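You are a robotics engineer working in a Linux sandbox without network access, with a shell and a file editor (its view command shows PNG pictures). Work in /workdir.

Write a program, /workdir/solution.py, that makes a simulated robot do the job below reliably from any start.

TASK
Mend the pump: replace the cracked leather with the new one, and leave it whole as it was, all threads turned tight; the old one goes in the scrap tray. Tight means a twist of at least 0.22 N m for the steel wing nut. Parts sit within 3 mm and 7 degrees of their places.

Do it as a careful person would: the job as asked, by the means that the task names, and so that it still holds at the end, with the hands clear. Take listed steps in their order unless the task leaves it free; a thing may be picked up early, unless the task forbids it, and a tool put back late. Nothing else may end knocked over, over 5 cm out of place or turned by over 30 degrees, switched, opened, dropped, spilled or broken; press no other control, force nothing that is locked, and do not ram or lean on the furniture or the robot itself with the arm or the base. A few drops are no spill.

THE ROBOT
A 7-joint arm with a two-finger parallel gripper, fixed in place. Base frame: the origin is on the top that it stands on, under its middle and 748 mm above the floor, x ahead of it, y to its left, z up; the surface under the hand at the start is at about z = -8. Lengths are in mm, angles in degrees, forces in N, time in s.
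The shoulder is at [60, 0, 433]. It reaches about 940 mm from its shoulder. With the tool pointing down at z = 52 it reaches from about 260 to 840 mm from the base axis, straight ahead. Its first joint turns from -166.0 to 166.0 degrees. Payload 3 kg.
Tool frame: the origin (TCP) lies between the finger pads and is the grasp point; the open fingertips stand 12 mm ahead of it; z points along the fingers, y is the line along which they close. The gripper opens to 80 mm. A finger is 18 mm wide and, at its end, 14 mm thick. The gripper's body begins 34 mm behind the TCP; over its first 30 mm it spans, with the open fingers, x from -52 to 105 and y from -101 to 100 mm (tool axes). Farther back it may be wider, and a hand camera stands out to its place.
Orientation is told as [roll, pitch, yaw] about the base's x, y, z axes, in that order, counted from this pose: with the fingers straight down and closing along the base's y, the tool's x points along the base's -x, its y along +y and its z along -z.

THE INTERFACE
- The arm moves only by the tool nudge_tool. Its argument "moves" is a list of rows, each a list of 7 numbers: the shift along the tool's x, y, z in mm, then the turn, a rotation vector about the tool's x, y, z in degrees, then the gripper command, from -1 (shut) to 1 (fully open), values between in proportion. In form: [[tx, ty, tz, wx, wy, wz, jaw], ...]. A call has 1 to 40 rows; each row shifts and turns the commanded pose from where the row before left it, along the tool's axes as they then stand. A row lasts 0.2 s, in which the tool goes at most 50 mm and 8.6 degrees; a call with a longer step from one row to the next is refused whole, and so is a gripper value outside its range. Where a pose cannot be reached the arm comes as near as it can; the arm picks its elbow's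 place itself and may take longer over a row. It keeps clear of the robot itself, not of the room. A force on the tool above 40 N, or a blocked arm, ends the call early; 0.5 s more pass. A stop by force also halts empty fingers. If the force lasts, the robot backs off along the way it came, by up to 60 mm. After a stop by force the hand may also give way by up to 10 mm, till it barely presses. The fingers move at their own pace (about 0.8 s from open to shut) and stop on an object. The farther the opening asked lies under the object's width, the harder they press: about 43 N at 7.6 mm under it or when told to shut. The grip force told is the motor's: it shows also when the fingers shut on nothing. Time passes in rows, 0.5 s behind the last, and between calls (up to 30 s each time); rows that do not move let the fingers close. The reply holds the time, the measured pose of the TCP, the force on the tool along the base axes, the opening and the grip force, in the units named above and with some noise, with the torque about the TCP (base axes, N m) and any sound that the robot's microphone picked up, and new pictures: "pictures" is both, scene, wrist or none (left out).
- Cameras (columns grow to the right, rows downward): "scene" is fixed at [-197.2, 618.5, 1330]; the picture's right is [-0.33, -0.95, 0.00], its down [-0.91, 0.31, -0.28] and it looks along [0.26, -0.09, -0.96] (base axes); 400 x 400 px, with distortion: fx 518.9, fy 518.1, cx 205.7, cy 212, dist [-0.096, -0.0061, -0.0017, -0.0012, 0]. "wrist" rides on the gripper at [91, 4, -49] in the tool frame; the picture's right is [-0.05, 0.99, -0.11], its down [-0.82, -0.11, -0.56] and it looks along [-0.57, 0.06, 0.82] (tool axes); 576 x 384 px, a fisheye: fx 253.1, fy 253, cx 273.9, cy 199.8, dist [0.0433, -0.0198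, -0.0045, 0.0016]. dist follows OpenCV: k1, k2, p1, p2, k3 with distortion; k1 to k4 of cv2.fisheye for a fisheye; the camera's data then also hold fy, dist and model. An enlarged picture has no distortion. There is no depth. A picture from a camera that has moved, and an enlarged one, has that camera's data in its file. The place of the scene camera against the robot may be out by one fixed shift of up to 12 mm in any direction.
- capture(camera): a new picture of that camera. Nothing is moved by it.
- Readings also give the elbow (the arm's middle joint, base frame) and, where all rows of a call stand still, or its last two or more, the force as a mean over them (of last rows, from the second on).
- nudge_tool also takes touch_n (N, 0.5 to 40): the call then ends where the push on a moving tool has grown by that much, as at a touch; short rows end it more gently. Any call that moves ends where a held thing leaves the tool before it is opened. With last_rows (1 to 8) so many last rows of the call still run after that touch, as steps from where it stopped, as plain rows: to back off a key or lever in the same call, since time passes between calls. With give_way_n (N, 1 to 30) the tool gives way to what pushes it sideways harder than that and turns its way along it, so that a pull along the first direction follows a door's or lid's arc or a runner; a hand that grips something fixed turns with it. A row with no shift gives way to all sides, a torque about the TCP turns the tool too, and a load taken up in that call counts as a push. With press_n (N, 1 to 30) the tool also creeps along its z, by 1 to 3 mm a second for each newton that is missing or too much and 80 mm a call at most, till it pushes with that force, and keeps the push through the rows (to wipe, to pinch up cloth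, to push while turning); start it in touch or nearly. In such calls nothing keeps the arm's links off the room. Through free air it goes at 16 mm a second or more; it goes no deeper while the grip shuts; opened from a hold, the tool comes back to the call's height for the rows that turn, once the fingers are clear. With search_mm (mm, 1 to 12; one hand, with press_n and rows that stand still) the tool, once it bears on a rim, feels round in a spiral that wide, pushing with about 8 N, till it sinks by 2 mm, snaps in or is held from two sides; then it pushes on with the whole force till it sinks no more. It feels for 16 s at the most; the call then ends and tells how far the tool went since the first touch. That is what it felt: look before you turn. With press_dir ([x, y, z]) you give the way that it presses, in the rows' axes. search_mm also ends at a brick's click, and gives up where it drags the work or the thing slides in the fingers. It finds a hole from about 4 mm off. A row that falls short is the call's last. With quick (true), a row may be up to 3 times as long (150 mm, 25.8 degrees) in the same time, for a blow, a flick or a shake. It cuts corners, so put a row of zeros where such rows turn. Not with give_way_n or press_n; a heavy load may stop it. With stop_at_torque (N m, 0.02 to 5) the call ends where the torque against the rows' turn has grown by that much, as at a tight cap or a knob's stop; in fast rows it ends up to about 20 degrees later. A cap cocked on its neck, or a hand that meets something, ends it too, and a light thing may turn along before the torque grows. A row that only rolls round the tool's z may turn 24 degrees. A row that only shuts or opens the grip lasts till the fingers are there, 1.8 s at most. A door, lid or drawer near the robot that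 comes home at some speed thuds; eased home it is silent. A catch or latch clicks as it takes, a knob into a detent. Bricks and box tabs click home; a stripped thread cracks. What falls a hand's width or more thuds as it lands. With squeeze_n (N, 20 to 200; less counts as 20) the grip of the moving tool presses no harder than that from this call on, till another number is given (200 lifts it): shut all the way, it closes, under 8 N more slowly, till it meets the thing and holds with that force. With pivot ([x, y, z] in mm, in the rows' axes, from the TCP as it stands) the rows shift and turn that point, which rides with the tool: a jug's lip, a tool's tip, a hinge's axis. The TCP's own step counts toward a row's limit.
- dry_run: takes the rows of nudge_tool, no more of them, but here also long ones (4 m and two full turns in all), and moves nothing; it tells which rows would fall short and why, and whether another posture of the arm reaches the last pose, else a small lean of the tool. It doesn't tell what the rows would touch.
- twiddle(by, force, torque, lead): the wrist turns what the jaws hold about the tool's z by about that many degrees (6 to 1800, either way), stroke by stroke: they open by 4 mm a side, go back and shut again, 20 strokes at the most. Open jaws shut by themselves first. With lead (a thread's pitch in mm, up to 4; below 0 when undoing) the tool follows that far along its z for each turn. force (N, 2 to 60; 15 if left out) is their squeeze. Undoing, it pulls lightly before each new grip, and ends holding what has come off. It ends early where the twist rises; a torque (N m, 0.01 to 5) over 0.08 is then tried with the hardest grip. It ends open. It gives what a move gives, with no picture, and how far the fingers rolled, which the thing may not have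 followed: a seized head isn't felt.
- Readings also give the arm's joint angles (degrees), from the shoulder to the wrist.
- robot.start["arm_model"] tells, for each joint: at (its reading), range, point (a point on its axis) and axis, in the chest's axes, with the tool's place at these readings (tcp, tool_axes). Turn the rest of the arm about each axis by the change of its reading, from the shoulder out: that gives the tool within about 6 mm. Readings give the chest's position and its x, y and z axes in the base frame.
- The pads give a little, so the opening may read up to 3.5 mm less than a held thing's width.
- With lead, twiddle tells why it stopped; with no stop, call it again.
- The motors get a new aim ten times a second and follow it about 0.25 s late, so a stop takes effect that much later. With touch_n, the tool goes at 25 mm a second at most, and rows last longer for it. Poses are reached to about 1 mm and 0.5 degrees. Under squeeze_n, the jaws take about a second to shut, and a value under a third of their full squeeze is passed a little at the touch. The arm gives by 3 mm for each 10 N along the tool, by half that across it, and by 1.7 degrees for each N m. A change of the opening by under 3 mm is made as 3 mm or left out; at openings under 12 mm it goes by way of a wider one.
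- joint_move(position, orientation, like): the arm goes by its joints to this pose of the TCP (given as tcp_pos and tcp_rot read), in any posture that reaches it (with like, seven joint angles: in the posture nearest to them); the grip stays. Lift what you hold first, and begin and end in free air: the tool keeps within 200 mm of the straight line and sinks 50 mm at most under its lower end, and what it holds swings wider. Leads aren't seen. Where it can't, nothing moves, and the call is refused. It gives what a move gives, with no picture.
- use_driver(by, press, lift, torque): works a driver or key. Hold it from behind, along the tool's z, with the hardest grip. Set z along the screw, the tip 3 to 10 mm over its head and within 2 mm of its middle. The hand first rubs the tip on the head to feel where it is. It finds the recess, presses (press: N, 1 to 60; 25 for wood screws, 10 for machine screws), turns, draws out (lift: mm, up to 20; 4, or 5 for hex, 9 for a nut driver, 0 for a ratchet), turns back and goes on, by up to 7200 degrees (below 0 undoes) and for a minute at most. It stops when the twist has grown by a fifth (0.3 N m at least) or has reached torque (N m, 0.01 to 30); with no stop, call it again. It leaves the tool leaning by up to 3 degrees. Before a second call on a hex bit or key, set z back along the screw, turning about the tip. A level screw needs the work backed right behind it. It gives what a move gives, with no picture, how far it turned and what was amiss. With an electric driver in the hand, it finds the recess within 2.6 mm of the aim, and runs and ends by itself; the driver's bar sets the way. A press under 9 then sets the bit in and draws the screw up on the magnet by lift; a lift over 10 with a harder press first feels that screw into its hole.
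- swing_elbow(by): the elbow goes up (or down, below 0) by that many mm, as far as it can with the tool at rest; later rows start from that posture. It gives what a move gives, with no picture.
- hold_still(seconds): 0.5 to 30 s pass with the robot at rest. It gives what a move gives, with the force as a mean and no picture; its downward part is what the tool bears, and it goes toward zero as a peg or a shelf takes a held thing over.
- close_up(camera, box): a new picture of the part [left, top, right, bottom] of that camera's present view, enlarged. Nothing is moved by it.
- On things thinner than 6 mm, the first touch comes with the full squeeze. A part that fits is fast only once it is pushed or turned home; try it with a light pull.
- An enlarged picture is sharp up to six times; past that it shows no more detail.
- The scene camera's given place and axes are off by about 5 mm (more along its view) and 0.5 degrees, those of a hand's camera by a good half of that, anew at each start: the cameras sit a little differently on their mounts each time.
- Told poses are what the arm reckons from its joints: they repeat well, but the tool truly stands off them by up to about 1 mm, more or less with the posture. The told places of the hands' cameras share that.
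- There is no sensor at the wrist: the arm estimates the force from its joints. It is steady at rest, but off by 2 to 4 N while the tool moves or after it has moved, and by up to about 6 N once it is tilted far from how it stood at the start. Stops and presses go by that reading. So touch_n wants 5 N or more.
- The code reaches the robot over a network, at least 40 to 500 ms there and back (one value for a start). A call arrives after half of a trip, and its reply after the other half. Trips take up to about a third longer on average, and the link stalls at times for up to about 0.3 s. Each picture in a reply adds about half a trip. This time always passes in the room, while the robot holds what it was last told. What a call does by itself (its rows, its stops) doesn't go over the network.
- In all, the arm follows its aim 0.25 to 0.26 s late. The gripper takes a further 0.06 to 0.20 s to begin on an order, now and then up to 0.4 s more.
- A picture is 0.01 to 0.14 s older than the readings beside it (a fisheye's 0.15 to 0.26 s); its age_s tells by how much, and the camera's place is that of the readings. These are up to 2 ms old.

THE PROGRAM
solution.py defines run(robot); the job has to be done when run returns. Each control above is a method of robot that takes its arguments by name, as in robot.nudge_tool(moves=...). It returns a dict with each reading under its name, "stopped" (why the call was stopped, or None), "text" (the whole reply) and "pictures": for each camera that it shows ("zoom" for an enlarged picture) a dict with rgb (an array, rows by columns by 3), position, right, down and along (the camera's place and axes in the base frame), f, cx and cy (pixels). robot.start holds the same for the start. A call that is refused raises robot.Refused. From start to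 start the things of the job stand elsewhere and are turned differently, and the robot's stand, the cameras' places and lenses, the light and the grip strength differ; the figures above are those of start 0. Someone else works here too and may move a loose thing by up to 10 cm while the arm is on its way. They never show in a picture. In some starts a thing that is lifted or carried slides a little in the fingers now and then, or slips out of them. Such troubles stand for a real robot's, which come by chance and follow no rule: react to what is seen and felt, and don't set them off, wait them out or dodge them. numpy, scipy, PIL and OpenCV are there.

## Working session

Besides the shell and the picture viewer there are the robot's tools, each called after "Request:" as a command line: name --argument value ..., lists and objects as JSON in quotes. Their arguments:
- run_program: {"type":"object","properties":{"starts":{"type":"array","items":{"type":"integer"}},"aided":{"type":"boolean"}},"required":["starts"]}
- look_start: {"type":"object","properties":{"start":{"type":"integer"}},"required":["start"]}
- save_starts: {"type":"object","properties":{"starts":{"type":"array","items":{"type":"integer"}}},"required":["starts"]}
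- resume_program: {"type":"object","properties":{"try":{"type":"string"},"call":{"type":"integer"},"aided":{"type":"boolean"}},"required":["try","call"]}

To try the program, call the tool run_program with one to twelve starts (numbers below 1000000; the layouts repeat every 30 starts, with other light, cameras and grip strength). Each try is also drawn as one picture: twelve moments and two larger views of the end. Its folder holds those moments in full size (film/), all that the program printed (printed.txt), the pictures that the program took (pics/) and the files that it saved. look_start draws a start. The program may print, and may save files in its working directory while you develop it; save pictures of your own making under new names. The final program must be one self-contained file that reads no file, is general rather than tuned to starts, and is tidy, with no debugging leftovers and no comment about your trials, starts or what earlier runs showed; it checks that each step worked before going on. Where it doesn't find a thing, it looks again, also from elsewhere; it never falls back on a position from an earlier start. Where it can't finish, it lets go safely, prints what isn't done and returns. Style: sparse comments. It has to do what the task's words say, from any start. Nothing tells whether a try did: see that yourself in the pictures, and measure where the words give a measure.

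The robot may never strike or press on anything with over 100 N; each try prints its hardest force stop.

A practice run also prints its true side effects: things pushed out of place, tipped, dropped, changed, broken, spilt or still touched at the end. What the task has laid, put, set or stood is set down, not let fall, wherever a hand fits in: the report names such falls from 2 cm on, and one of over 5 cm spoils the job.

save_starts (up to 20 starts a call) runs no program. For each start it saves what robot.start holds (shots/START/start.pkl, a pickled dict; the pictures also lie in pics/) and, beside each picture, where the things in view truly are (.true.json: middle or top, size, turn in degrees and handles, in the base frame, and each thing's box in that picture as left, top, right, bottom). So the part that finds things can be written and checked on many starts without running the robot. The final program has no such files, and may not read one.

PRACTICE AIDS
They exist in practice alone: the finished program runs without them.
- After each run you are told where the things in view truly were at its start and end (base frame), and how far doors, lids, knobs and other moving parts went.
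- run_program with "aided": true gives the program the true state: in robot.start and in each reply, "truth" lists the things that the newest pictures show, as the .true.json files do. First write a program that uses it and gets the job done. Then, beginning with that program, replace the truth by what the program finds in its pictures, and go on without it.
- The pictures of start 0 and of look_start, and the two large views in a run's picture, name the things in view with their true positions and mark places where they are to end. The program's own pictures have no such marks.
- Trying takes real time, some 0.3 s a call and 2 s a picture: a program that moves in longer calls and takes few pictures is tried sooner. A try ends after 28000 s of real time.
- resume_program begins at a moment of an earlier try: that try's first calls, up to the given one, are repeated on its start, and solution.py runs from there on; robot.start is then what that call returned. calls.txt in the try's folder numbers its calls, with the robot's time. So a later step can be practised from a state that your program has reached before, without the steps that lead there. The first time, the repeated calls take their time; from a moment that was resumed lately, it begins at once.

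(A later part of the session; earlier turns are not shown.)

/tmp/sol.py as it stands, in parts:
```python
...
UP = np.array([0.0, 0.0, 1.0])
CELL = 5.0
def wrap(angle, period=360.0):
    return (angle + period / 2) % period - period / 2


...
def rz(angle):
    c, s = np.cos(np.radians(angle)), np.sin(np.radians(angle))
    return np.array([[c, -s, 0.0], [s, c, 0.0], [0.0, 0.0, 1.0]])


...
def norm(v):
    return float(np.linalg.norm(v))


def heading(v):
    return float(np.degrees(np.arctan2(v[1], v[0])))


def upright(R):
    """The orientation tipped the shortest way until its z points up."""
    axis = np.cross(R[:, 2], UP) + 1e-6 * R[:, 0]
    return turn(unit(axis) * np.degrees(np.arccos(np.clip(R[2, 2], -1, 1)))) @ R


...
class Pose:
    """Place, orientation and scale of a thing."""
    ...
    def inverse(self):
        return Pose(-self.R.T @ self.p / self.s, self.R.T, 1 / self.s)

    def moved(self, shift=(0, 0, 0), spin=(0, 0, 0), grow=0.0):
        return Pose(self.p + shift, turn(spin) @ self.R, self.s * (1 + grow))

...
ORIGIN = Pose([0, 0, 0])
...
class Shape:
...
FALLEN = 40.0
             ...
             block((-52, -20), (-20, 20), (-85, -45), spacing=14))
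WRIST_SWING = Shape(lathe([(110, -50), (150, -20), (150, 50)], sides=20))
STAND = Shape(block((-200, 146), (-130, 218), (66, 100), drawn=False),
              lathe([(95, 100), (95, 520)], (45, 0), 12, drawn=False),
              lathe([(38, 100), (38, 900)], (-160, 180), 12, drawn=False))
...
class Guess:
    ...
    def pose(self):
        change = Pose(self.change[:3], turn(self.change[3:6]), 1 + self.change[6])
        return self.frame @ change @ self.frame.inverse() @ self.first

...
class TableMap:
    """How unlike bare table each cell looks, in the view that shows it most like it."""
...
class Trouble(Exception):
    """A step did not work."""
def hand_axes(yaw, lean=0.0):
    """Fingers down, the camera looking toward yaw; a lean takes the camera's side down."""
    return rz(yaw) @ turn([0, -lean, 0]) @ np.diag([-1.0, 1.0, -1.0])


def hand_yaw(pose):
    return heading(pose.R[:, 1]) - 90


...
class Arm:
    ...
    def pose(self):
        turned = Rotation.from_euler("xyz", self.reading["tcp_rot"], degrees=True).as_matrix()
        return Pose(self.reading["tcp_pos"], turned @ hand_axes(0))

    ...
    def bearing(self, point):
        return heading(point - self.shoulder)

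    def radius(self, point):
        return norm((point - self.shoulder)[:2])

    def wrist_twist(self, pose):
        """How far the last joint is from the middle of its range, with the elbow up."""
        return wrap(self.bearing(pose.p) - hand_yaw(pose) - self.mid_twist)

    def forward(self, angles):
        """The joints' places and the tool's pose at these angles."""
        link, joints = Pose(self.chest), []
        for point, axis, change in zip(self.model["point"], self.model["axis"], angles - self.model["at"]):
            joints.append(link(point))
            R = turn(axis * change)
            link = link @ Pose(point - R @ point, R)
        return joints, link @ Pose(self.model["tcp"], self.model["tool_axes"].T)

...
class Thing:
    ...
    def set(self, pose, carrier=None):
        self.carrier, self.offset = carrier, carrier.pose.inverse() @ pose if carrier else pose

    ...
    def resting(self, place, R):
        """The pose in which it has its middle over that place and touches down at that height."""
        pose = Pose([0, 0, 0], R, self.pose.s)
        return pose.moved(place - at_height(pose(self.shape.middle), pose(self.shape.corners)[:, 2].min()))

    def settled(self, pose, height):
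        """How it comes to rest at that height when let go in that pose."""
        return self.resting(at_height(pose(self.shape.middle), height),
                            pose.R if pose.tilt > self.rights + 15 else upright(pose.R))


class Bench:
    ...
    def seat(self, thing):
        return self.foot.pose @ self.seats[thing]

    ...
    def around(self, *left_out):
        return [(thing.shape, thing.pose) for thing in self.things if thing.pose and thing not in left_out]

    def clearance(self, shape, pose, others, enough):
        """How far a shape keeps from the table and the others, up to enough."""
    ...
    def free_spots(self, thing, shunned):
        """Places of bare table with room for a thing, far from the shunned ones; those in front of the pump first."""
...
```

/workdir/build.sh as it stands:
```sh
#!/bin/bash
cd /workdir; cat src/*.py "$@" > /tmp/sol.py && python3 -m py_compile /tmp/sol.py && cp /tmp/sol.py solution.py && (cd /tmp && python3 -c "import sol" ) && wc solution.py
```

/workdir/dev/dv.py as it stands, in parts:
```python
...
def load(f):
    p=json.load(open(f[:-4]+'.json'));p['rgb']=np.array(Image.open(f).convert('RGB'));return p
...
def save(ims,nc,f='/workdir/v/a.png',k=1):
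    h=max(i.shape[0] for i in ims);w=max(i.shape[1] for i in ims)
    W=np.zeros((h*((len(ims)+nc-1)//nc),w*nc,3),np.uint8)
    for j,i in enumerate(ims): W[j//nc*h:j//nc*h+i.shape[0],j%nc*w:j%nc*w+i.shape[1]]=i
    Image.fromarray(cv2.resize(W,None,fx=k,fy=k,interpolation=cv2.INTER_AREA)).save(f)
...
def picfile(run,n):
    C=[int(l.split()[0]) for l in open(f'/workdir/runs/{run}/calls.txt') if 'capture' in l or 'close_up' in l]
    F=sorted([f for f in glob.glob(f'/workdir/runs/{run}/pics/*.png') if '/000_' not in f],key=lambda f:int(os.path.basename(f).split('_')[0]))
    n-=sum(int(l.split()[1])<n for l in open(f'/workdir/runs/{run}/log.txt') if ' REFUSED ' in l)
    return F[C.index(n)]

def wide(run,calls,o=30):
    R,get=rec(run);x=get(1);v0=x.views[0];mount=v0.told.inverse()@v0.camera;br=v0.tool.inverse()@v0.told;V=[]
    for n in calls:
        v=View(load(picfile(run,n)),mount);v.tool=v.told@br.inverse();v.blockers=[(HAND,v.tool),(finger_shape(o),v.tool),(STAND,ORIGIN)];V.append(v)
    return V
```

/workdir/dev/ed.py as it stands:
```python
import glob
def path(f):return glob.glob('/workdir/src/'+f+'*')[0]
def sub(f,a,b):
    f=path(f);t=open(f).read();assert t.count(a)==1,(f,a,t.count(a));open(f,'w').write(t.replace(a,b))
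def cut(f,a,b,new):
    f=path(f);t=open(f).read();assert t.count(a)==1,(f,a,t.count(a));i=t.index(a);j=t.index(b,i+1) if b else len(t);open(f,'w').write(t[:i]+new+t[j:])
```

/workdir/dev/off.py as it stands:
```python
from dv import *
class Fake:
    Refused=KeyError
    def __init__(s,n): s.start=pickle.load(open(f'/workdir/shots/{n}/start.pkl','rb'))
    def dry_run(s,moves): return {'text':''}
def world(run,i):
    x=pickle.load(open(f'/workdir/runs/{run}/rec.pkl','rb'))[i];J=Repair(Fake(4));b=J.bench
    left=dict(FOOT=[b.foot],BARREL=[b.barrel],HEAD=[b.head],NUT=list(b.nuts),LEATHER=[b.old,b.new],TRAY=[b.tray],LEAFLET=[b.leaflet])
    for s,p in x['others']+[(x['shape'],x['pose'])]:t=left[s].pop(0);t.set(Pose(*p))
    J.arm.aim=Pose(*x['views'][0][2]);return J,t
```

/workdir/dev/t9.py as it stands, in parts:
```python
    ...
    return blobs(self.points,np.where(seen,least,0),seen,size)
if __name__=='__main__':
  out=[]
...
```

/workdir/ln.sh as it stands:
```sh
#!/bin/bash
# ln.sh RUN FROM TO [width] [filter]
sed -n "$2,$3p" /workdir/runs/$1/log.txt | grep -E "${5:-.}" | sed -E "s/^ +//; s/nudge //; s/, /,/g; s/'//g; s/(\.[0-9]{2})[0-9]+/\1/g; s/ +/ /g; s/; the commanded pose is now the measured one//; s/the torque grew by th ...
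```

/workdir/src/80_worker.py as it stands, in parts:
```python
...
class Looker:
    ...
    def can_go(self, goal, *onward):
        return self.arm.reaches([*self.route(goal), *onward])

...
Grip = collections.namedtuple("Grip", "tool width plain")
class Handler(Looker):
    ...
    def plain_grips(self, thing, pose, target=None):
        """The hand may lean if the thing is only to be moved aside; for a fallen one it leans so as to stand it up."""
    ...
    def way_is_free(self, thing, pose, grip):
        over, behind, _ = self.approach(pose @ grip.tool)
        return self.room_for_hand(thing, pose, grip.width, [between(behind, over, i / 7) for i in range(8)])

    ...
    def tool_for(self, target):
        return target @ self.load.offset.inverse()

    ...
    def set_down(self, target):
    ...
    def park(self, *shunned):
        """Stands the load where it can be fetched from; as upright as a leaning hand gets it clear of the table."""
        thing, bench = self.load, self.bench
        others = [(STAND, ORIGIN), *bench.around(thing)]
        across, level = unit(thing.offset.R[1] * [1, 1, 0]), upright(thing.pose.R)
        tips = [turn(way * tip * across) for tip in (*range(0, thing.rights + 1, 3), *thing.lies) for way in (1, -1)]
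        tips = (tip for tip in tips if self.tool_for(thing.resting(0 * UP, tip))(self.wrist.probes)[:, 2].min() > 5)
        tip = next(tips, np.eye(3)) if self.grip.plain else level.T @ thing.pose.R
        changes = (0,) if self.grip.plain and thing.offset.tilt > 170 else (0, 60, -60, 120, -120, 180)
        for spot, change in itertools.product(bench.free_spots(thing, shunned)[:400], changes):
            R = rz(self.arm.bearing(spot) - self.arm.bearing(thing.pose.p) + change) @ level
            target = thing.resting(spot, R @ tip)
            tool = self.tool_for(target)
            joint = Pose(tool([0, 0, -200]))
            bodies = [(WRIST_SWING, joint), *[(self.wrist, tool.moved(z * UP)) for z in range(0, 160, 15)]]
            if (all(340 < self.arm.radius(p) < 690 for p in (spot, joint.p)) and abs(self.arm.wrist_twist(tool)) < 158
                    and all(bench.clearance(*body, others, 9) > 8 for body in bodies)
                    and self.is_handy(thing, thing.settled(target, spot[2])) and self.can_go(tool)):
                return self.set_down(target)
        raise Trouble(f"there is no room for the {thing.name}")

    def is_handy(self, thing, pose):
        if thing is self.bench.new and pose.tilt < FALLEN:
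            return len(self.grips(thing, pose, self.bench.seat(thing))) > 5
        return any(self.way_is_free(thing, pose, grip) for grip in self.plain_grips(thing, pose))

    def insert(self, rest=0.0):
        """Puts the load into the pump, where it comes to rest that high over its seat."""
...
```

```bash
cd /workdir/dev && cat > t10.py <<'E'
from off import *
import collections
def setup(run,i,grip_i=None):
    J,t=world(run,i);b=J.bench
    caps=[int(l.split()[0]) for l in open(f'/workdir/runs/{run}/calls.txt') if 'capture' in l]
    b.table=TableMap(wide(run,caps[1:5],40),b.foot.pose.p)
    return J,t
def plot(J,marks=()):
    b=J.bench;im=np.repeat((b.table.odd*600).clip(0,255).astype(np.uint8)[...,None],3,2);k=4
    im=cv2.resize(im,None,fx=k,fy=k,interpolation=cv2.INTER_NEAREST)
    px=lambda p:(int((p[0]+450)/CELL*k+k/2),int((p[1]+950)/CELL*k+k/2))
    for s,p in b.around()+[(STAND,ORIGIN)]:
        for q in p(s.probes):cv2.circle(im,px(q),1,(255,120,0),-1)
    for r in(340,690):cv2.circle(im,px(J.arm.shoulder),int(r/CELL*k),(0,120,255),1)
    for p,c in marks:cv2.circle(im,px(p),3,c,-1)
    c=px(b.foot.pose.p);return im[max(c[1]-420,0):c[1]+400,max(c[0]-480,0):c[0]+400]
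if __name__=='__main__':
    J,t=setup('037_start144',40)
    S=J.bench.free_spots(t,());print(len(S))
    save([plot(J,[(p,(0,255,0) if i<400 else (255,0,0)) for i,p in enumerate(S)])],1)
E
python3 t10.py
```

```text
588
```

View /workdir/v/a.png

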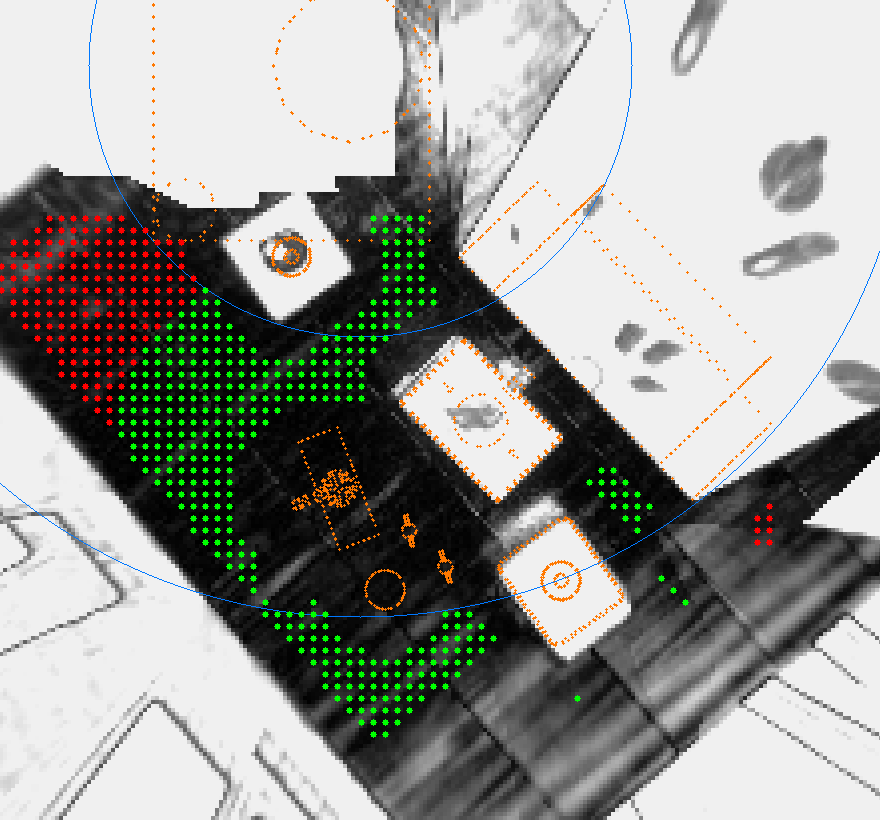

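```bash
cd /workdir && ./ln.sh 037_start144 535 552 200 '#'; cd dev; cat > t11.py <<'E'
from t10 import *
J,t=setup('037_start144',40);b=J.bench
tool=Pose([-22.,236,31],hand_axes(-85,30))
import re
l=[x for x in open('/workdir/runs/037_start144/log.txt').read().split('\n')[:551] if '# ' in x][-1]
a=re.findall(r'\[([^\]]*)\]',l);p=eval(a[0]);r=eval(a[1])
J.arm.reading=dict(J.arm.reading,tcp_pos=p,tcp_rot=r,opening=14);J.arm.aim=J.arm.pose
t.set(t.pose.moved(8*UP),J.arm);J.load=t;J.grip=Grip(t.offset.inverse(),18,True)
self=J;thing=t;bench=b
others = [(STAND, ORIGIN), *bench.around(thing)];level=upright(thing.pose.R);tip=np.eye(3)
C=collections.Counter();M=[]
for spot, change in itertools.product(bench.free_spots(thing, ())[:400:2], (0,60,-60,120,-120,180)):
    R = rz(self.arm.bearing(spot) - self.arm.bearing(thing.pose.p) + change) @ level
    target = thing.resting(spot, R @ tip);tool = self.tool_for(target);joint = Pose(tool([0, 0, -200]))
    if not all(340 < self.arm.radius(p) < 690 for p in (spot, joint.p)):k='radius'
    elif abs(self.arm.wrist_twist(tool))>158:k='twist'
    elif bench.clearance(WRIST_SWING,joint,others,9)<8:k='swing'
    elif (c:=bench.clearance(self.wrist,tool,others,9))<8:k='wrist%.0f'%max(c,0)
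    elif not all(bench.clearance(self.wrist,tool.moved(z*UP),others,9)>8 for z in range(0,160,15)):k='way'
    elif not self.is_handy(thing, thing.settled(target, spot[2])):k='handy'
    else:k='ok'
    C[k]+=1
print(C)
E
python3 t11.py
```

```text
# 349 12 t 708.9 [-67.5,359.5,306.2] [-0.2,0.2,-87.8] F [-1.8,-0.5,0.5] Tz -0.03 o 28.8 g 0.0 j16,8,39
# 351 1 t 710.5 [-67.3,359.6,306.1] [-0.2,0.1,-87.9] F [-1.8,-0.5,0.5] Tz -0.04 o 28.8 g 0.2 j16,8,39
# 352 10 t 713.4 [-27.7,254.4,68.6] [-0.2,-30.1,-87.6] F [-2.2,-0.7,-0.2] Tz 0.35 o 28.8 g 0.1 j10,1,28
# 354 1 t 715.3 [-27.4,253.7,68.4] [-0.2,-30.1,-87.6] F [-1.7,-0.8,0.6] Tz 0.31 o 28.8 g 0.0 j11,1,28
# 355 1 {touch_n: 8} t 717.0 [-27.4,253.6,47.3] [0.2,-30.3,-87.5] F [-1.4,-1.5,0.4] Tz 0.34 o 28.8 g 0.0 j9,1,26
# 356 1 {touch_n: 8} t 719.0 [-26.3,241.7,26.7] [0.2,-30.2,-87.5] F [-1.3,-0.5,0.2] Tz 0.4 o 28.8 g 0.0 j8,0,21
# 357 1 {squeeze_n: 60} t 720.3 [-26.3,241.7,26.8] [0.1,-30.2,-87.5] F [-1.1,-0.4,0.4] Tz 0.39 o 14.7 g 30.0 j8,0,21
# 358 4 {touch_n: 15} t 722.1 [-26.4,241.5,34.9] [0.2,-30.2,-87.5] F [-0.9,-0.8,-0.3] Tz -0.1 o 14.7 g 30.0 j9,0,22
Counter({'radius': 558, 'wrist5': 287, 'swing': 171, 'twist': 111, 'wrist0': 62, 'wrist3': 6, 'wrist2': 3, 'wrist4': 1, 'wrist1': 1})
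```

```bash
cd /workdir && python3 - <<'E'
import sys;sys.path.insert(0,'dev')
from ed import *
sub('80','for z in range(0, 160, 15)]]','for z in range(4, 160, 15)]]')
E
./ln.sh 037_start137 765 800 330 '#|!!|>' | grep -v way_is | sed 's/F \[.*g [0-9.]*//; s/out of reach,approached as far as the arm can/OOR/'; echo; ./ln.sh 037_start140 752 770 330 '#' | sed 's/F \[.*g [0-9.]* //; s/out of reach,approached as far as the arm can/OOR/'; for x in 133:753 135:870 137:571; do n=${x%:*}; l=${x#*:}; ./ln.sh 037_start$n $((l-8)) $l 150 'LOC|left the|> '; done
```

```text
> size_up new leather
> visit 250 0
# 517 29 t 887.0 [322.8,35.1,136.1] [-0.1,-25.1,168.1]  j-32,27,35
> see_cut
> rise
# 519 11 t 890.3 [418.3,126.9,311.2] [-0.1,0.0,148.7]  j-24,-12,40
# 520 joint 0 t 891.9 [417.6,127.7,310.5] [-0.1,0.0,148.8]  j-1,0,39
# 521 dry would fall short: row 11 (row 11: the arm would meet the robots body; short by 9.0 mm and 0.0 degrees; another posture of the arm reaches the last po
> any_grip new leather
> take new leather
# 523 1 t 893.1 [417.6,127.7,310.7] [-0.1,0.0,148.8]  j-1,0,39
# 524 17 t 897.8 [261.1,71.2,80.6] [0.4,-0.1,179.3]  OOR: row 15 (row 15: joint 4,6 at its end; short by 20.0 mm and 0.0 degrees) j37,43,-33
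!! Trouble the arm does not reach
> recover
> rise
# 525 11 t 899.8 [310.6,87.9,151.7] [0.1,-0.2,179.4]  OOR: row 4 (row 4: joint 4 at its end; short by 7.0 mm and 0.0 degrees) j-21,50,2
!! Trouble the arm does not reach
> recover
> rise
# 526 8 t 903.5 [418.5,125.4,310.9] [0.2,-0.2,179.3]  j-117,40,50
# 527 joint 0 t 908.7 [418.1,125.8,311.4] [0.0,-0.2,179.6]  j-2,-1,40
> fit_part new leather
> fetch new leather
> rise
# 528 3 t 910.0 [419.2,126.0,310.2] [-0.3,0.1,179.2]  j-2,-1,39
> size_up new leather
> visit 250 0
# 530 8 t 912.4 [327.2,57.7,166.6] [-0.2,-24.7,179.5]  j-9,8,39

# 502 1 t 908.6 [89.5,474.0,42.0] [0.3,-27.1,71.6] j-24,163,10
# 503 1 {touch_n: 8} t 909.9 [88.9,474.1,31.1] [0.3,-27.1,71.6] j-24,164,10
# 504 12 {touch_n: 6} t 912.3 [89.3,473.8,22.8] [0.3,-27.1,71.6] touch j-24,164,11
# 505 1 t 913.5 [89.3,473.8,22.8] [0.3,-27.1,71.6] j-24,164,11
# 506 1 t 914.5 [88.3,472.8,26.9] [0.3,-27.1,71.6] j-24,164,11
# 507 1 t 915.6 [88.3,472.8,26.8] [0.3,-27.1,71.6] j-24,164,11
# 508 4 t 916.6 [87.9,471.8,27.9] [0.3,-27.1,71.6] OOR: row 1 (row 1: the arm would meet the robots body; short by 11.0 mm and 0.0 degrees) j-24,164,11
# 510 11 t 919.6 [88.3,470.0,224.0] [0.2,-8.7,71.8] OOR: row 8 (row 8: joint 5,6 at its end; short by 22.0 mm and 3.0 degrees) j14,163,-33
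# 511 joint 0 t 924.7 [87.8,472.0,308.4] [0.1,0.1,71.9] j3,0,40
> way_is_free first wing nut
> rise
> take first wing nut
LOC 67 NUT moved [-0.3 1.9 0. ] [497] sup 0.09 err [ 32.4 -43.2 -0.1] yaw 6.4 tilt 0.0/0 cpu 0.1
> rise
> take barrel
LOC 65 BARREL moved [-5.1 -1.1 0. ] [585] sup 0.08 err [27.7 70. 0.9] yaw -0.9 tilt 0.0/0 cpu 0.1
> lower
# 397 1 {touch_n: 8} t 717.4 [30.4,340.4,36.3] [-0.3,0.0,136.4] F [0.0,-0.8,1.3] Tz 0.08 o 0.0 g 20.9 stopped in row 1: the held thing left the tool j
> let_go 1.0
```

```bash
cd /workdir/dev && cat > t12.py <<'E'
import glob,re,numpy as np
from dv import *
out=[]
for f in sorted(glob.glob('/workdir/runs/0[23]*/log.txt')):
    Ls=open(f).read().split('\n')
    k=next((i for i,l in enumerate(Ls) if '> take new leather' in l),None)
    if k is None:continue
    l=next((l for l in Ls[k:] if 'squeeze_n' in l),None)
    if not l or ' j' not in l:continue
    a=re.findall(r'\[([^\]]*)\]',l);p=np.array(eval(a[0]));r=eval(a[1])
    P=Pose(p,Rotation.from_euler('xyz',r,degrees=True).as_matrix()@hand_axes(0));S=np.array([60,0,0])
    out.append((round(norm((P([0,0,-200])-S)[:2])),round(norm((p-S)[:2])),round(heading(p-S)),round(180-P.tilt),round(wrap(hand_yaw(P)-heading(p-S))),l.split()[-1],f.split('/')[-2][1:].replace('_start','/')))
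for o in sorted(out):print(*o,end=' | ')
E
python3 t12.py; python3 - <<'E'
import pickle
s=pickle.load(open('/workdir/shots/4/start.pkl','rb'));print();print(s['arm_model'])
E
```

```text
169 169 -6 0 166 j21,-144,24 33/4 | 176 176 -11 0 -166 j16,-147,21 37/142 | 184 143 9 12 168 j9,-129,14 33/26 | 206 167 20 12 159 j28,41,-26 37/137 | 209 209 39 0 139 j16,-141,15 32/2 | 211 210 39 1 138 j9,10,-33 33/2 | 242 242 -7 0 97 j20,27,-32 34/6 | 243 243 -7 0 97 j20,27,-32 30/6 | 244 244 -37 0 -20 j-14,-19,-30 37/141 | 277 277 88 0 -176 j1,2,-22 33/5 | 292 293 112 0 154 j47,-116,47 37/133 | 296 297 106 0 161 j1,3,-20 37/135 | 306 306 116 0 147 j50,-115,51 34/12 | 308 307 -112 0 104 j8,17,-18 34/9 | 317 276 107 12 163 j6,13,-3 37/138 | 329 329 114 0 152 j51,-113,53 33/3 | 330 329 114 0 152 j50,-112,51 32/3 | 336 262 99 22 168 j3,9,11 33/28 | 337 262 99 22 170 j3,7,11 30/28 | 337 299 117 12 154 j42,-92,38 34/23 | 339 267 106 22 163 j5,14,11 33/1 | 339 301 117 12 154 j50,-97,52 37/143 | 340 268 105 22 163 j13,-33,13 32/1 | 347 307 109 12 161 j5,9,0 37/134 | 350 250 94 30 174 j1,4,22 37/145 | 354 256 106 30 165 j2,12,22 37/140 | 354 257 110 30 163 j8,0,21 37/144 | 357 289 118 22 151 j48,-83,51 37/139 | 
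{'at': [-53.91, -6.32, -1.15, 125.98, -0.15, 60.29, -55.05], 'range': [[-164.0, 164.0], [-99.0, 99.0], [-164.0, 164.0], [6.0, 174.0], [-164.0, 164.0], [-33.0, 179.0], [-209.0, 119.0]], 'point': [[60.0, 0.0, 0.0], [60.0, 0.0, 0.0], [39.5, 28.1, 314.1], [86.5, -39.1, 323.2], [301.2, -345.9, 204.9], [301.2, -345.9, 204.9], [351.8, -418.1, 97.9]], 'axis': [[0.0, 0.0, 1.0], [0.8081, 0.5891, 0.0], [-0.0648, 0.0889, 0.9939], [0.8197, 0.5729, 0.0022], [0.4987, -0.7116, -0.4948], [0.8189, 0.5739, 0.0], [0.0005, -0.0007, -1.0]], 'slides': [False, False, False, False, False, False, False], 'tcp': [351.8, -418.2, -2.1], 'tool_axes': [[-1.0, -0.0012, -0.0005], [-0.0012, 1.0, -0.0007], [0.0005, -0.0007, -1.0]]}
```

```bash
cd /workdir && cat dev/drop.py dev/cycle.py; sed -n '/def park/,/def insert/p' src/80_worker.py | head -5
```

```text
KINDS=[['nut'],['leather','barrel'],['leather','head']];DROP_P=1;DROP_ONLY=None;RNG=None;DROPS={}
_get=Spy.__getattr__
def _inject(s,name):
    call=_get(s,name)
    if name!='nudge_tool':return call
    def f(**k):
        global RNG,DROP_ONLY
        if RNG is None:RNG=np.random.default_rng(int(np.asarray(s.start['pictures']['scene']['rgb']).sum())+SEED);DROP_ONLY=KINDS[RNG.integers(len(KINDS))];L('!! KINDS',DROP_ONLY)
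        m=k['moves'];t=JOB.load
        if t and len(k)==1 and len(m)>=6 and not DROPS.get(STEP[0]) and (DROP_ONLY is None or any(w in t.name for w in DROP_ONLY)) and RNG.random()<DROP_P:
            DROPS[STEP[0]]=1;i=int(RNG.integers(1,len(m)));j=min(1,(JOB.arm.opening+9)/40-1)
            L('!! DROP',t.name,'row',i,'of',len(m))
            call(moves=(m[:i]+[r[:6]+[j] for r in m[i:i+2]]))
            r=call(moves=[[0]*6+[-1]]);r['stopped']='the held thing left the tool';return r
        return call(**k)
    return f
Spy.__getattr__=_inject
STEP=[0];_att=Repair.attempt;SEED=1
def attempt(self,step):
    STEP[0]+=1;return _att(self,step)
Repair.attempt=attempt


_steps=Repair.steps
def steps(self):
    global RNG,DROP_ONLY
    RNG=np.random.default_rng(int(np.asarray(SPY.start['pictures']['scene']['rgb']).sum())+SEED);DROP_ONLY=['none'];LIMIT[0]=1800
    b=self.bench;S=_steps(self);self.TRIES=7
    def carry(t):
        global DROP_ONLY
        DROP_ONLY=['none']
        self.fetch(t,None if t.shape is NUT or t is b.old else b.seat(t))
        DROP_ONLY=None
        if not DROPS.get(STEP[0]):
            if t.shape is NUT:b.seats[t].R=rz(t.pose.yaw-b.foot.pose.yaw+30)
            self.go(self.approach(self.tool_for(b.seat(t)))[0])
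        DROP_ONLY=['none']
        self.park();L('!! RECOVERED',t.name)
    def cyc(t):
        if t in BAD:return
        try:self.attempt(functools.partial(carry,t))
        except Trouble as e:
            L('!! FAILED',t.name,e);BAD.append(t);self.lost=[];self.stand_down()
    BAD=[];C=lambda t,n:[('c',functools.partial(cyc,t))]*n
    if RNG.random()<.6:return S[:2]+C(b.nuts[0],8)+S[2:3]+C(b.nuts[1],8)
    return S[:4]+C(b.head,2)+S[4:5]+C(b.barrel,2)+S[5:6]+C(b.new,8)
Repair.steps=steps
    def park(self, *shunned):
        """Stands the load where it can be fetched from; as upright as a leaning hand gets it clear of the table."""
        thing, bench = self.load, self.bench
        others = [(STAND, ORIGIN), *bench.around(thing)]
        across, level = unit(thing.offset.R[1] * [1, 1, 0]), upright(thing.pose.R)
```

```bash
cd /workdir && sed -n '/def park/,/def insert/p' src/80_worker.py; grep -n "way_is_free" dev/spy.py | cut -c1-60
```

```text
    def park(self, *shunned):
        """Stands the load where it can be fetched from; as upright as a leaning hand gets it clear of the table."""
        thing, bench = self.load, self.bench
        others = [(STAND, ORIGIN), *bench.around(thing)]
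        across, level = unit(thing.offset.R[1] * [1, 1, 0]), upright(thing.pose.R)
        tips = [turn(way * tip * across) for tip in (*range(0, thing.rights + 1, 3), *thing.lies) for way in (1, -1)]
        tips = (tip for tip in tips if self.tool_for(thing.resting(0 * UP, tip))(self.wrist.probes)[:, 2].min() > 5)
        tip = next(tips, np.eye(3)) if self.grip.plain else level.T @ thing.pose.R
        changes = (0,) if self.grip.plain and thing.offset.tilt > 170 else (0, 60, -60, 120, -120, 180)
        for spot, change in itertools.product(bench.free_spots(thing, shunned)[:400], changes):
            R = rz(self.arm.bearing(spot) - self.arm.bearing(thing.pose.p) + change) @ level
            target = thing.resting(spot, R @ tip)
            tool = self.tool_for(target)
            joint = Pose(tool([0, 0, -200]))
            bodies = [(WRIST_SWING, joint), *[(self.wrist, tool.moved(z * UP)) for z in range(4, 160, 15)]]
            if (all(340 < self.arm.radius(p) < 690 for p in (spot, joint.p)) and abs(self.arm.wrist_twist(tool)) < 158
                    and all(bench.clearance(*body, others, 9) > 8 for body in bodies)
                    and self.is_handy(thing, thing.settled(target, spot[2])) and self.can_go(tool)):
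                return self.set_down(target)
        raise Trouble(f"there is no room for the {thing.name}")

    def is_handy(self, thing, pose):
        if thing is self.bench.new and pose.tilt < FALLEN:
            return len(self.grips(thing, pose, self.bench.seat(thing))) > 5
        return any(self.way_is_free(thing, pose, grip) for grip in self.plain_grips(thing, pose))

    def insert(self, rest=0.0):
57:        if type(f).__name__=='function' and n not in('__i
```

```bash
cd /workdir/dev && python3 - <<'E'
from ed import *
cut('80','        changes = (0,) if self.grip.plain','    def insert','''        for change, spot in itertools.product((0, 60, -60, 120, -120, 180), bench.free_spots(thing, shunned)[:400]):
            R = rz(self.arm.bearing(spot) - self.arm.bearing(thing.pose.p) + change) @ level
            target = thing.resting(spot, R @ tip)
            tool = self.tool_for(target)
            bodies = [(WRIST_SWING, Pose(tool(WRIST))), *[(self.wrist, tool.moved(z * UP)) for z in range(4, 160, 15)]]
            if (self.arm.is_easy(tool) and all(bench.clearance(*body, others, 9) > 8 for body in bodies)
                    and self.is_handy(thing, thing.settled(target, spot[2])) and self.can_go(tool)):
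                return self.set_down(target)
        raise Trouble(f"there is no room for the {thing.name}")

    def is_handy(self, thing, pose):
        """Whether the thing could be taken from that pose; the new leather so that it can be fitted."""
        target = self.bench.seat(thing) if thing is self.bench.new and pose.tilt < FALLEN else None
        for grip in self.plain_grips(thing, pose, target):
            if self.arm.is_easy(pose @ grip.tool) and self.way_is_free(thing, pose, grip):
                return self.can_go(pose @ grip.tool)
        return False

''')
sub('60','''    def forward(self, angles):''','''    def is_easy(self, pose):
        return all(340 < self.radius(p) < 690 for p in (pose.p, pose(WRIST))) and abs(self.wrist_twist(pose)) < 150

    def forward(self, angles):''')
sub('30','WRIST_SWING = Shape(','WRIST = (0, 0, -200)\nWRIST_SWING = Shape(')
E
cd .. && ./build.sh dev/spy.py && python3 dev/smoke.py 'J.fetch(b.new)' 'J.take_off(b.head)' 'J.take_off(b.nuts[0])' 'J.take_off(b.barrel)' 2>&1 | tail; cp -r src /tmp/src_038
```

```text
 1741  9987 89243 solution.py
J.fetch(b.new) Trouble the hand finds no grip on the new leather
J.take_off(b.head) -> None
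J.take_off(b.nuts[0]) -> None
J.take_off(b.barrel) -> None
```

Request:
run_program --starts '[144,145,146,147,148,149,150,151,152,153,155,156]' --aided true

```text
start 144: the program ran to its end; ended at 1489 s after 769 calls; force stops 0; side effects: none; picture: runs/038_start144/film.png
truly, at the start (base frame, mm): hand pump foot middle [220.0, 434.0, 67.0], turned -135.0 degrees; new leather middle [-27.0, 240.0, 16.0], turned -124.0 degrees; brass pump barrel middle [210.0, 444.0, 77.0], turned -135.0 degrees; blue pump head middle [198.0, 456.0, 141.0], turned -135.0 degrees; steel wing nut middle [250.0, 484.0, 137.0], turned -135.0 degrees; steel wing nut middle [171.0, 403.0, 137.0], turned -135.0 degrees; scrap top [311.0, 645.0, 0.0], turned -127.0 degrees; hand pump leaflet middle [398.0, 325.0, 128.0], turned -134.0 degrees
truly, at the end (base frame, mm): hand pump foot middle [220.0, 434.0, 67.0], turned -135.0 degrees; brass pump barrel middle [210.0, 444.0, 77.0], turned -135.0 degrees; blue pump head middle [198.0, 457.0, 141.0], turned -135.0 degrees; steel wing nut middle [250.0, 484.0, 136.0], turned -51.0 degrees; steel wing nut middle [171.0, 403.0, 137.0], turned -108.0 degrees; cracked leather middle [310.0, 643.0, 10.0], turned -134.0 degrees; scrap top [311.0, 645.0, 0.0], turned -127.0 degrees; hand pump leaflet middle [398.0, 325.0, 128.0], turned -134.0 degrees; scrap tray middle [311.0, 645.0, 10.0], turned -127.0 degrees
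The pump is mended: new leather in, both wing nuts tight, the cracked leather in the scrap tray.

start 145: the program ran to its end; ended at 1471 s after 858 calls; force stops 0; side effects: none; picture: runs/038_start145/film.png
truly, at the start (base frame, mm): hand pump foot middle [298.0, 456.0, 67.0], turned -139.0 degrees; new leather middle [43.0, 246.0, 16.0], turned -141.0 degrees; brass pump barrel middle [289.0, 466.0, 77.0], turned -139.0 degrees; blue pump head middle [278.0, 480.0, 139.0], turned -139.0 degrees; steel wing nut middle [331.0, 502.0, 135.0], turned -139.0 degrees; steel wing nut middle [247.0, 430.0, 135.0], turned -139.0 degrees; scrap top [463.0, 585.0, 1.0], turned -145.0 degrees; hand pump leaflet middle [389.0, 219.0, 130.0], turned -126.0 degrees; spares board middle [43.0, 246.0, 2.0], turned -141.0 degrees
truly, at the end (base frame, mm): hand pump foot middle [298.0, 456.0, 67.0], turned -139.0 degrees; brass pump barrel middle [290.0, 467.0, 77.0], turned -140.0 degrees; blue pump head middle [279.0, 480.0, 139.0], turned -140.0 degrees; steel wing nut middle [331.0, 502.0, 135.0], turned 99.0 degrees; steel wing nut middle [247.0, 430.0, 135.0], turned 161.0 degrees; cracked leather middle [463.0, 582.0, 12.0], turned -139.0 degrees; scrap top [463.0, 585.0, 1.0], turned -145.0 degrees; scrap tray middle [463.0, 585.0, 10.0], turned -145.0 degrees; hand pump leaflet middle [389.0, 219.0, 130.0], turned -126.0 degrees
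The pump is mended: new leather in, both wing nuts tight, the cracked leather in the scrap tray.

start 146: the program ran to its end; ended at 1653 s after 1034 calls; force stops 0; side effects: none; picture: runs/038_start146/film.png
truly, at the start (base frame, mm): hand pump foot middle [273.0, 333.0, 65.0], turned -65.0 degrees; new leather middle [201.0, 21.0, 13.0], turned -94.0 degrees; brass pump barrel middle [261.0, 327.0, 76.0], turned -65.0 degrees; blue pump head middle [244.0, 319.0, 140.0], turned -65.0 degrees; steel wing nut middle [236.0, 379.0, 137.0], turned -65.0 degrees; steel wing nut middle [285.0, 275.0, 137.0], turned -65.0 degrees; scrap top [263.0, 554.0, -4.0], turned -93.0 degrees; hand pump leaflet middle [506.0, 296.0, 125.0], turned -95.0 degrees; scrap tray middle [263.0, 554.0, 6.0], turned -93.0 degrees
truly, at the end (base frame, mm): hand pump foot middle [273.0, 333.0, 65.0], turned -65.0 degrees; brass pump barrel middle [260.0, 327.0, 76.0], turned -66.0 degrees; blue pump head middle [243.0, 320.0, 140.0], turned -66.0 degrees; steel wing nut middle [236.0, 379.0, 136.0], turned 52.0 degrees; steel wing nut middle [284.0, 274.0, 137.0], turned 121.0 degrees; cracked leather middle [263.0, 553.0, 7.0], turned -66.0 degrees; scrap top [263.0, 554.0, -4.0], turned -93.0 degrees; scrap tray middle [263.0, 554.0, 6.0], turned -93.0 degrees; hand pump leaflet middle [506.0, 296.0, 125.0], turned -95.0 degrees
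The pump is mended: new leather in, both wing nuts tight, the cracked leather in the scrap tray.

start 147: the program ran to its end; ended at 1489 s after 833 calls; force stops 0; side effects: none; picture: runs/038_start147/film.png
truly, at the start (base frame, mm): hand pump foot middle [453.0, 87.0, 69.0], turned -174.0 degrees; new leather middle [172.0, 160.0, 15.0], turned 173.0 degrees; brass pump barrel middle [452.0, 101.0, 80.0], turned -174.0 degrees; blue pump head middle [450.0, 119.0, 145.0], turned -174.0 degrees; steel wing nut middle [509.0, 107.0, 141.0], turned -174.0 degrees; steel wing nut middle [394.0, 95.0, 141.0], turned -174.0 degrees; scrap top [679.0, 81.0, 0.0], turned 157.0 degrees; hand pump leaflet middle [439.0, -154.0, 128.0], turned -180.0 degrees
truly, at the end (base frame, mm): hand pump foot middle [453.0, 87.0, 69.0], turned -174.0 degrees; brass pump barrel middle [452.0, 102.0, 80.0], turned 177.0 degrees; blue pump head middle [450.0, 120.0, 145.0], turned -174.0 degrees; steel wing nut middle [509.0, 107.0, 140.0], turned -48.0 degrees; steel wing nut middle [394.0, 95.0, 141.0], turned -51.0 degrees; cracked leather middle [680.0, 80.0, 11.0], turned -173.0 degrees; scrap top [679.0, 81.0, 0.0], turned 157.0 degrees; hand pump leaflet middle [439.0, -154.0, 128.0], turned -180.0 degrees; scrap tray middle [679.0, 81.0, 11.0], turned 157.0 degrees
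The pump is mended: new leather in, both wing nuts tight, the cracked leather in the scrap tray.

start 148: the program ran to its end; ended at 1338 s after 871 calls; force stops 0; side effects: none; picture: runs/038_start148/film.png
truly, at the start (base frame, mm): hand pump foot middle [234.0, 444.0, 73.0], turned -134.0 degrees; new leather middle [19.0, 257.0, 16.0], turned -134.0 degrees; brass pump barrel middle [223.0, 454.0, 84.0], turned -134.0 degrees; blue pump head middle [209.0, 467.0, 152.0], turned -134.0 degrees; steel wing nut middle [265.0, 498.0, 149.0], turned -134.0 degrees; steel wing nut middle [181.0, 410.0, 149.0], turned -134.0 degrees; scrap top [400.0, 572.0, -1.0], turned -102.0 degrees; hand pump leaflet middle [468.0, 268.0, 128.0], turned -134.0 degrees
truly, at the end (base frame, mm): hand pump foot middle [234.0, 444.0, 73.0], turned -134.0 degrees; brass pump barrel middle [222.0, 454.0, 84.0], turned -133.0 degrees; blue pump head middle [209.0, 467.0, 152.0], turned -133.0 degrees; steel wing nut middle [265.0, 498.0, 147.0], turned -63.0 degrees; steel wing nut middle [181.0, 410.0, 149.0], turned 58.0 degrees; cracked leather middle [401.0, 573.0, 11.0], turned -133.0 degrees; scrap top [400.0, 572.0, -1.0], turned -102.0 degrees; scrap tray middle [400.0, 572.0, 9.0], turned -102.0 degrees; hand pump leaflet middle [468.0, 268.0, 128.0], turned -134.0 degrees
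The pump is mended: new leather in, both wing nuts tight, the cracked leather in the scrap tray.

start 149: the program ran to its end; ended at 1643 s after 1026 calls; force stops 0; side effects: none; picture: runs/038_start149/film.png
truly, at the start (base frame, mm): hand pump foot middle [110.0, 454.0, 67.0], turned -136.0 degrees; new leather middle [-109.0, 241.0, 14.0], turned -130.0 degrees; brass pump barrel middle [101.0, 464.0, 77.0], turned -136.0 degrees; blue pump head middle [88.0, 477.0, 142.0], turned -136.0 degrees; steel wing nut middle [142.0, 504.0, 139.0], turned -136.0 degrees; steel wing nut middle [59.0, 424.0, 138.0], turned -136.0 degrees; scrap top [241.0, 644.0, -2.0], turned -151.0 degrees; hand pump leaflet middle [382.0, 270.0, 126.0], turned -109.0 degrees
truly, at the end (base frame, mm): hand pump foot middle [110.0, 454.0, 67.0], turned -136.0 degrees; brass pump barrel middle [100.0, 464.0, 77.0], turned -136.0 degrees; blue pump head middle [88.0, 477.0, 142.0], turned -137.0 degrees; steel wing nut middle [142.0, 504.0, 138.0], turned 170.0 degrees; steel wing nut middle [59.0, 424.0, 138.0], turned 98.0 degrees; cracked leather middle [243.0, 644.0, 9.0], turned -136.0 degrees; scrap top [241.0, 644.0, -2.0], turned -151.0 degrees; scrap tray middle [241.0, 644.0, 9.0], turned -151.0 degrees; hand pump leaflet middle [382.0, 270.0, 126.0], turned -109.0 degrees
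The pump is mended: new leather in, both wing nuts tight, the cracked leather in the scrap tray.

start 150: the program ran to its end; ended at 1316 s after 859 calls; force stops 0; side effects: none; picture: runs/038_start150/film.png
truly, at the start (base frame, mm): hand pump foot middle [203.0, 494.0, 60.0], turned -89.0 degrees; new leather middle [172.0, 183.0, 11.0], turned -84.0 degrees; brass pump barrel middle [190.0, 493.0, 70.0], turned -89.0 degrees; blue pump head middle [173.0, 493.0, 130.0], turned -89.0 degrees; steel wing nut middle [189.0, 547.0, 127.0], turned -89.0 degrees; steel wing nut middle [191.0, 440.0, 127.0], turned -89.0 degrees; scrap top [135.0, 694.0, -4.0], turned -51.0 degrees; hand pump leaflet middle [446.0, 431.0, 124.0], turned -93.0 degrees; scrap tray middle [135.0, 694.0, 6.0], turned -51.0 degrees
truly, at the end (base frame, mm): hand pump foot middle [203.0, 494.0, 60.0], turned -89.0 degrees; brass pump barrel middle [190.0, 494.0, 69.0], turned -89.0 degrees; blue pump head middle [173.0, 494.0, 130.0], turned -89.0 degrees; steel wing nut middle [189.0, 547.0, 126.0], turned 31.0 degrees; steel wing nut middle [191.0, 440.0, 126.0], turned -7.0 degrees; cracked leather middle [135.0, 695.0, 6.0], turned -88.0 degrees; scrap top [135.0, 694.0, -4.0], turned -51.0 degrees; scrap tray middle [135.0, 694.0, 6.0], turned -51.0 degrees; hand pump leaflet middle [446.0, 431.0, 124.0], turned -93.0 degrees
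The pump is mended: new leather in, both wing nuts tight, the cracked leather in the scrap tray.

start 151: the program ran to its end; ended at 1527 s after 914 calls; force stops 0; side effects: none; picture: runs/038_start151/film.png
truly, at the start (base frame, mm): hand pump foot middle [225.0, 459.0, 63.0], turned -126.0 degrees; new leather middle [-11.0, 255.0, 14.0], turned -134.0 degrees; brass pump barrel middle [214.0, 467.0, 73.0], turned -126.0 degrees; blue pump head middle [201.0, 477.0, 133.0], turned -126.0 degrees; steel wing nut middle [246.0, 510.0, 130.0], turned -126.0 degrees; steel wing nut middle [183.0, 423.0, 130.0], turned -126.0 degrees; scrap top [386.0, 601.0, -1.0], turned -121.0 degrees; hand pump leaflet middle [486.0, 312.0, 128.0], turned -158.0 degrees; scrap tray middle [386.0, 601.0, 9.0], turned -121.0 degrees
truly, at the end (base frame, mm): hand pump foot middle [225.0, 459.0, 63.0], turned -126.0 degrees; brass pump barrel middle [214.0, 467.0, 73.0], turned -126.0 degrees; blue pump head middle [201.0, 477.0, 133.0], turned -127.0 degrees; steel wing nut middle [246.0, 510.0, 129.0], turned 32.0 degrees; steel wing nut middle [183.0, 423.0, 130.0], turned 39.0 degrees; cracked leather middle [385.0, 600.0, 9.0], turned -125.0 degrees; scrap top [386.0, 601.0, -1.0], turned -121.0 degrees; scrap tray middle [386.0, 601.0, 9.0], turned -121.0 degrees; hand pump leaflet middle [486.0, 312.0, 128.0], turned -158.0 degrees
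The pump is mended: new leather in, both wing nuts tight, the cracked leather in the scrap tray.

start 152: the program ran to its end; ended at 945 s after 518 calls; force stops 0; side effects: none; picture: runs/038_start152/film.png
truly, at the start (base frame, mm): hand pump foot middle [294.0, 424.0, 70.0], turned -80.0 degrees; new leather middle [222.0, 132.0, 19.0], turned -92.0 degrees; brass pump barrel middle [280.0, 421.0, 80.0], turned -80.0 degrees; blue pump head middle [263.0, 418.0, 142.0], turned -80.0 degrees; steel wing nut middle [271.0, 476.0, 139.0], turned -80.0 degrees; steel wing nut middle [290.0, 366.0, 139.0], turned -80.0 degrees; scrap top [233.0, 621.0, 3.0], turned -84.0 degrees; hand pump leaflet middle [517.0, 384.0, 132.0], turned -90.0 degrees
truly, at the end (base frame, mm): hand pump foot middle [294.0, 424.0, 70.0], turned -80.0 degrees; new leather middle [222.0, 132.0, 19.0], turned -92.0 degrees; brass pump barrel middle [121.0, 565.0, 37.0], turned -58.0 degrees; blue pump head middle [14.0, 385.0, 36.0], turned -45.0 degrees; steel wing nut middle [105.0, 490.0, 10.0], turned -42.0 degrees; steel wing nut middle [119.0, 430.0, 10.0], turned -38.0 degrees; cracked leather middle [233.0, 620.0, 14.0], turned -80.0 degrees; scrap top [233.0, 621.0, 3.0], turned -84.0 degrees; hand pump leaflet middle [517.0, 384.0, 132.0], turned -90.0 degrees; spares board middle [222.0, 132.0, 4.0], turned -92.0 degrees
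Stopped: the arm does not reach. Not done: fit the new leather; fit the barrel; fit the pump's head; put on the first wing nut; run down the first wing nut; put on the second wing nut; run down the second wing nut; tighten the second wing nut; tighten the first wing nut; check the second wing nut; take the hand away.

start 153: the program ran to its end; ended at 1430 s after 930 calls; force stops 0; side effects: none; picture: runs/038_start153/film.png
truly, at the start (base frame, mm): hand pump foot middle [172.0, 490.0, 63.0], turned -141.0 degrees; new leather middle [-74.0, 302.0, 12.0], turned -136.0 degrees; brass pump barrel middle [163.0, 501.0, 73.0], turned -141.0 degrees; blue pump head middle [152.0, 515.0, 136.0], turned -142.0 degrees; steel wing nut middle [207.0, 536.0, 132.0], turned -141.0 degrees; steel wing nut middle [119.0, 466.0, 132.0], turned -141.0 degrees; scrap top [298.0, 621.0, -4.0], turned -141.0 degrees; hand pump leaflet middle [382.0, 319.0, 124.0], turned -121.0 degrees
truly, at the end (base frame, mm): hand pump foot middle [172.0, 490.0, 63.0], turned -142.0 degrees; brass pump barrel middle [163.0, 501.0, 73.0], turned -142.0 degrees; blue pump head middle [153.0, 515.0, 136.0], turned -143.0 degrees; steel wing nut middle [207.0, 536.0, 131.0], turned 150.0 degrees; steel wing nut middle [119.0, 466.0, 133.0], turned -77.0 degrees; cracked leather middle [298.0, 620.0, 6.0], turned -141.0 degrees; scrap top [298.0, 621.0, -4.0], turned -141.0 degrees; scrap tray middle [298.0, 621.0, 5.0], turned -141.0 degrees; hand pump leaflet middle [382.0, 319.0, 124.0], turned -121.0 degrees
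The pump is mended: new leather in, both wing nuts tight, the cracked leather in the scrap tray.

start 155: the program ran to its end; ended at 1625 s after 847 calls; force stops 0; side effects: none; picture: runs/038_start155/film.png
truly, at the start (base frame, mm): hand pump foot middle [379.0, 234.0, 76.0], turned -179.0 degrees; new leather middle [68.0, 276.0, 20.0], turned -178.0 degrees; brass pump barrel middle [378.0, 249.0, 86.0], turned -179.0 degrees; blue pump head middle [378.0, 267.0, 153.0], turned -179.0 degrees; steel wing nut middle [438.0, 250.0, 149.0], turned -179.0 degrees; steel wing nut middle [319.0, 247.0, 149.0], turned -179.0 degrees; scrap top [569.0, 257.0, 4.0], turned 174.0 degrees
truly, at the end (base frame, mm): hand pump foot middle [379.0, 234.0, 76.0], turned -179.0 degrees; brass pump barrel middle [379.0, 249.0, 86.0], turned -179.0 degrees; blue pump head middle [379.0, 268.0, 153.0], turned -179.0 degrees; steel wing nut middle [438.0, 250.0, 149.0], turned -174.0 degrees; steel wing nut middle [319.0, 247.0, 149.0], turned 23.0 degrees; cracked leather middle [569.0, 257.0, 15.0], turned -178.0 degrees; scrap top [569.0, 257.0, 4.0], turned 174.0 degrees; scrap tray middle [569.0, 257.0, 15.0], turned 174.0 degrees; hand pump leaflet middle [441.0, -31.0, 132.0], turned 170.0 degrees
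The pump is mended: new leather in, both wing nuts tight, the cracked leather in the scrap tray.

start 156: the program ran to its end; ended at 1535 s after 951 calls; force stops 0; side effects: none; picture: runs/038_start156/film.png
truly, at the start (base frame, mm): hand pump foot middle [553.0, 132.0, 64.0], turned -157.0 degrees; new leather middle [300.0, -29.0, 14.0], turned -134.0 degrees; brass pump barrel middle [548.0, 144.0, 74.0], turned -157.0 degrees; blue pump head middle [542.0, 160.0, 135.0], turned -157.0 degrees; steel wing nut middle [598.0, 166.0, 132.0], turned -157.0 degrees; steel wing nut middle [498.0, 123.0, 132.0], turned -157.0 degrees; scrap top [701.0, 348.0, -1.0], turned -148.0 degrees; hand pump leaflet middle [739.0, 2.0, 128.0], turned -135.0 degrees; spares board middle [300.0, -29.0, -1.0], turned -134.0 degrees
truly, at the end (base frame, mm): hand pump foot middle [553.0, 132.0, 64.0], turned -157.0 degrees; brass pump barrel middle [549.0, 145.0, 74.0], turned -158.0 degrees; blue pump head middle [542.0, 161.0, 135.0], turned -158.0 degrees; steel wing nut middle [598.0, 165.0, 131.0], turned -160.0 degrees; steel wing nut middle [498.0, 123.0, 132.0], turned -155.0 degrees; cracked leather middle [703.0, 350.0, 10.0], turned -157.0 degrees; scrap top [701.0, 348.0, -1.0], turned -148.0 degrees; hand pump leaflet middle [739.0, 2.0, 128.0], turned -135.0 degrees; scrap tray middle [701.0, 348.0, 9.0], turned -148.0 degrees
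The pump is mended: new leather in, both wing nuts tight, the cracked leather in the scrap tray.
```

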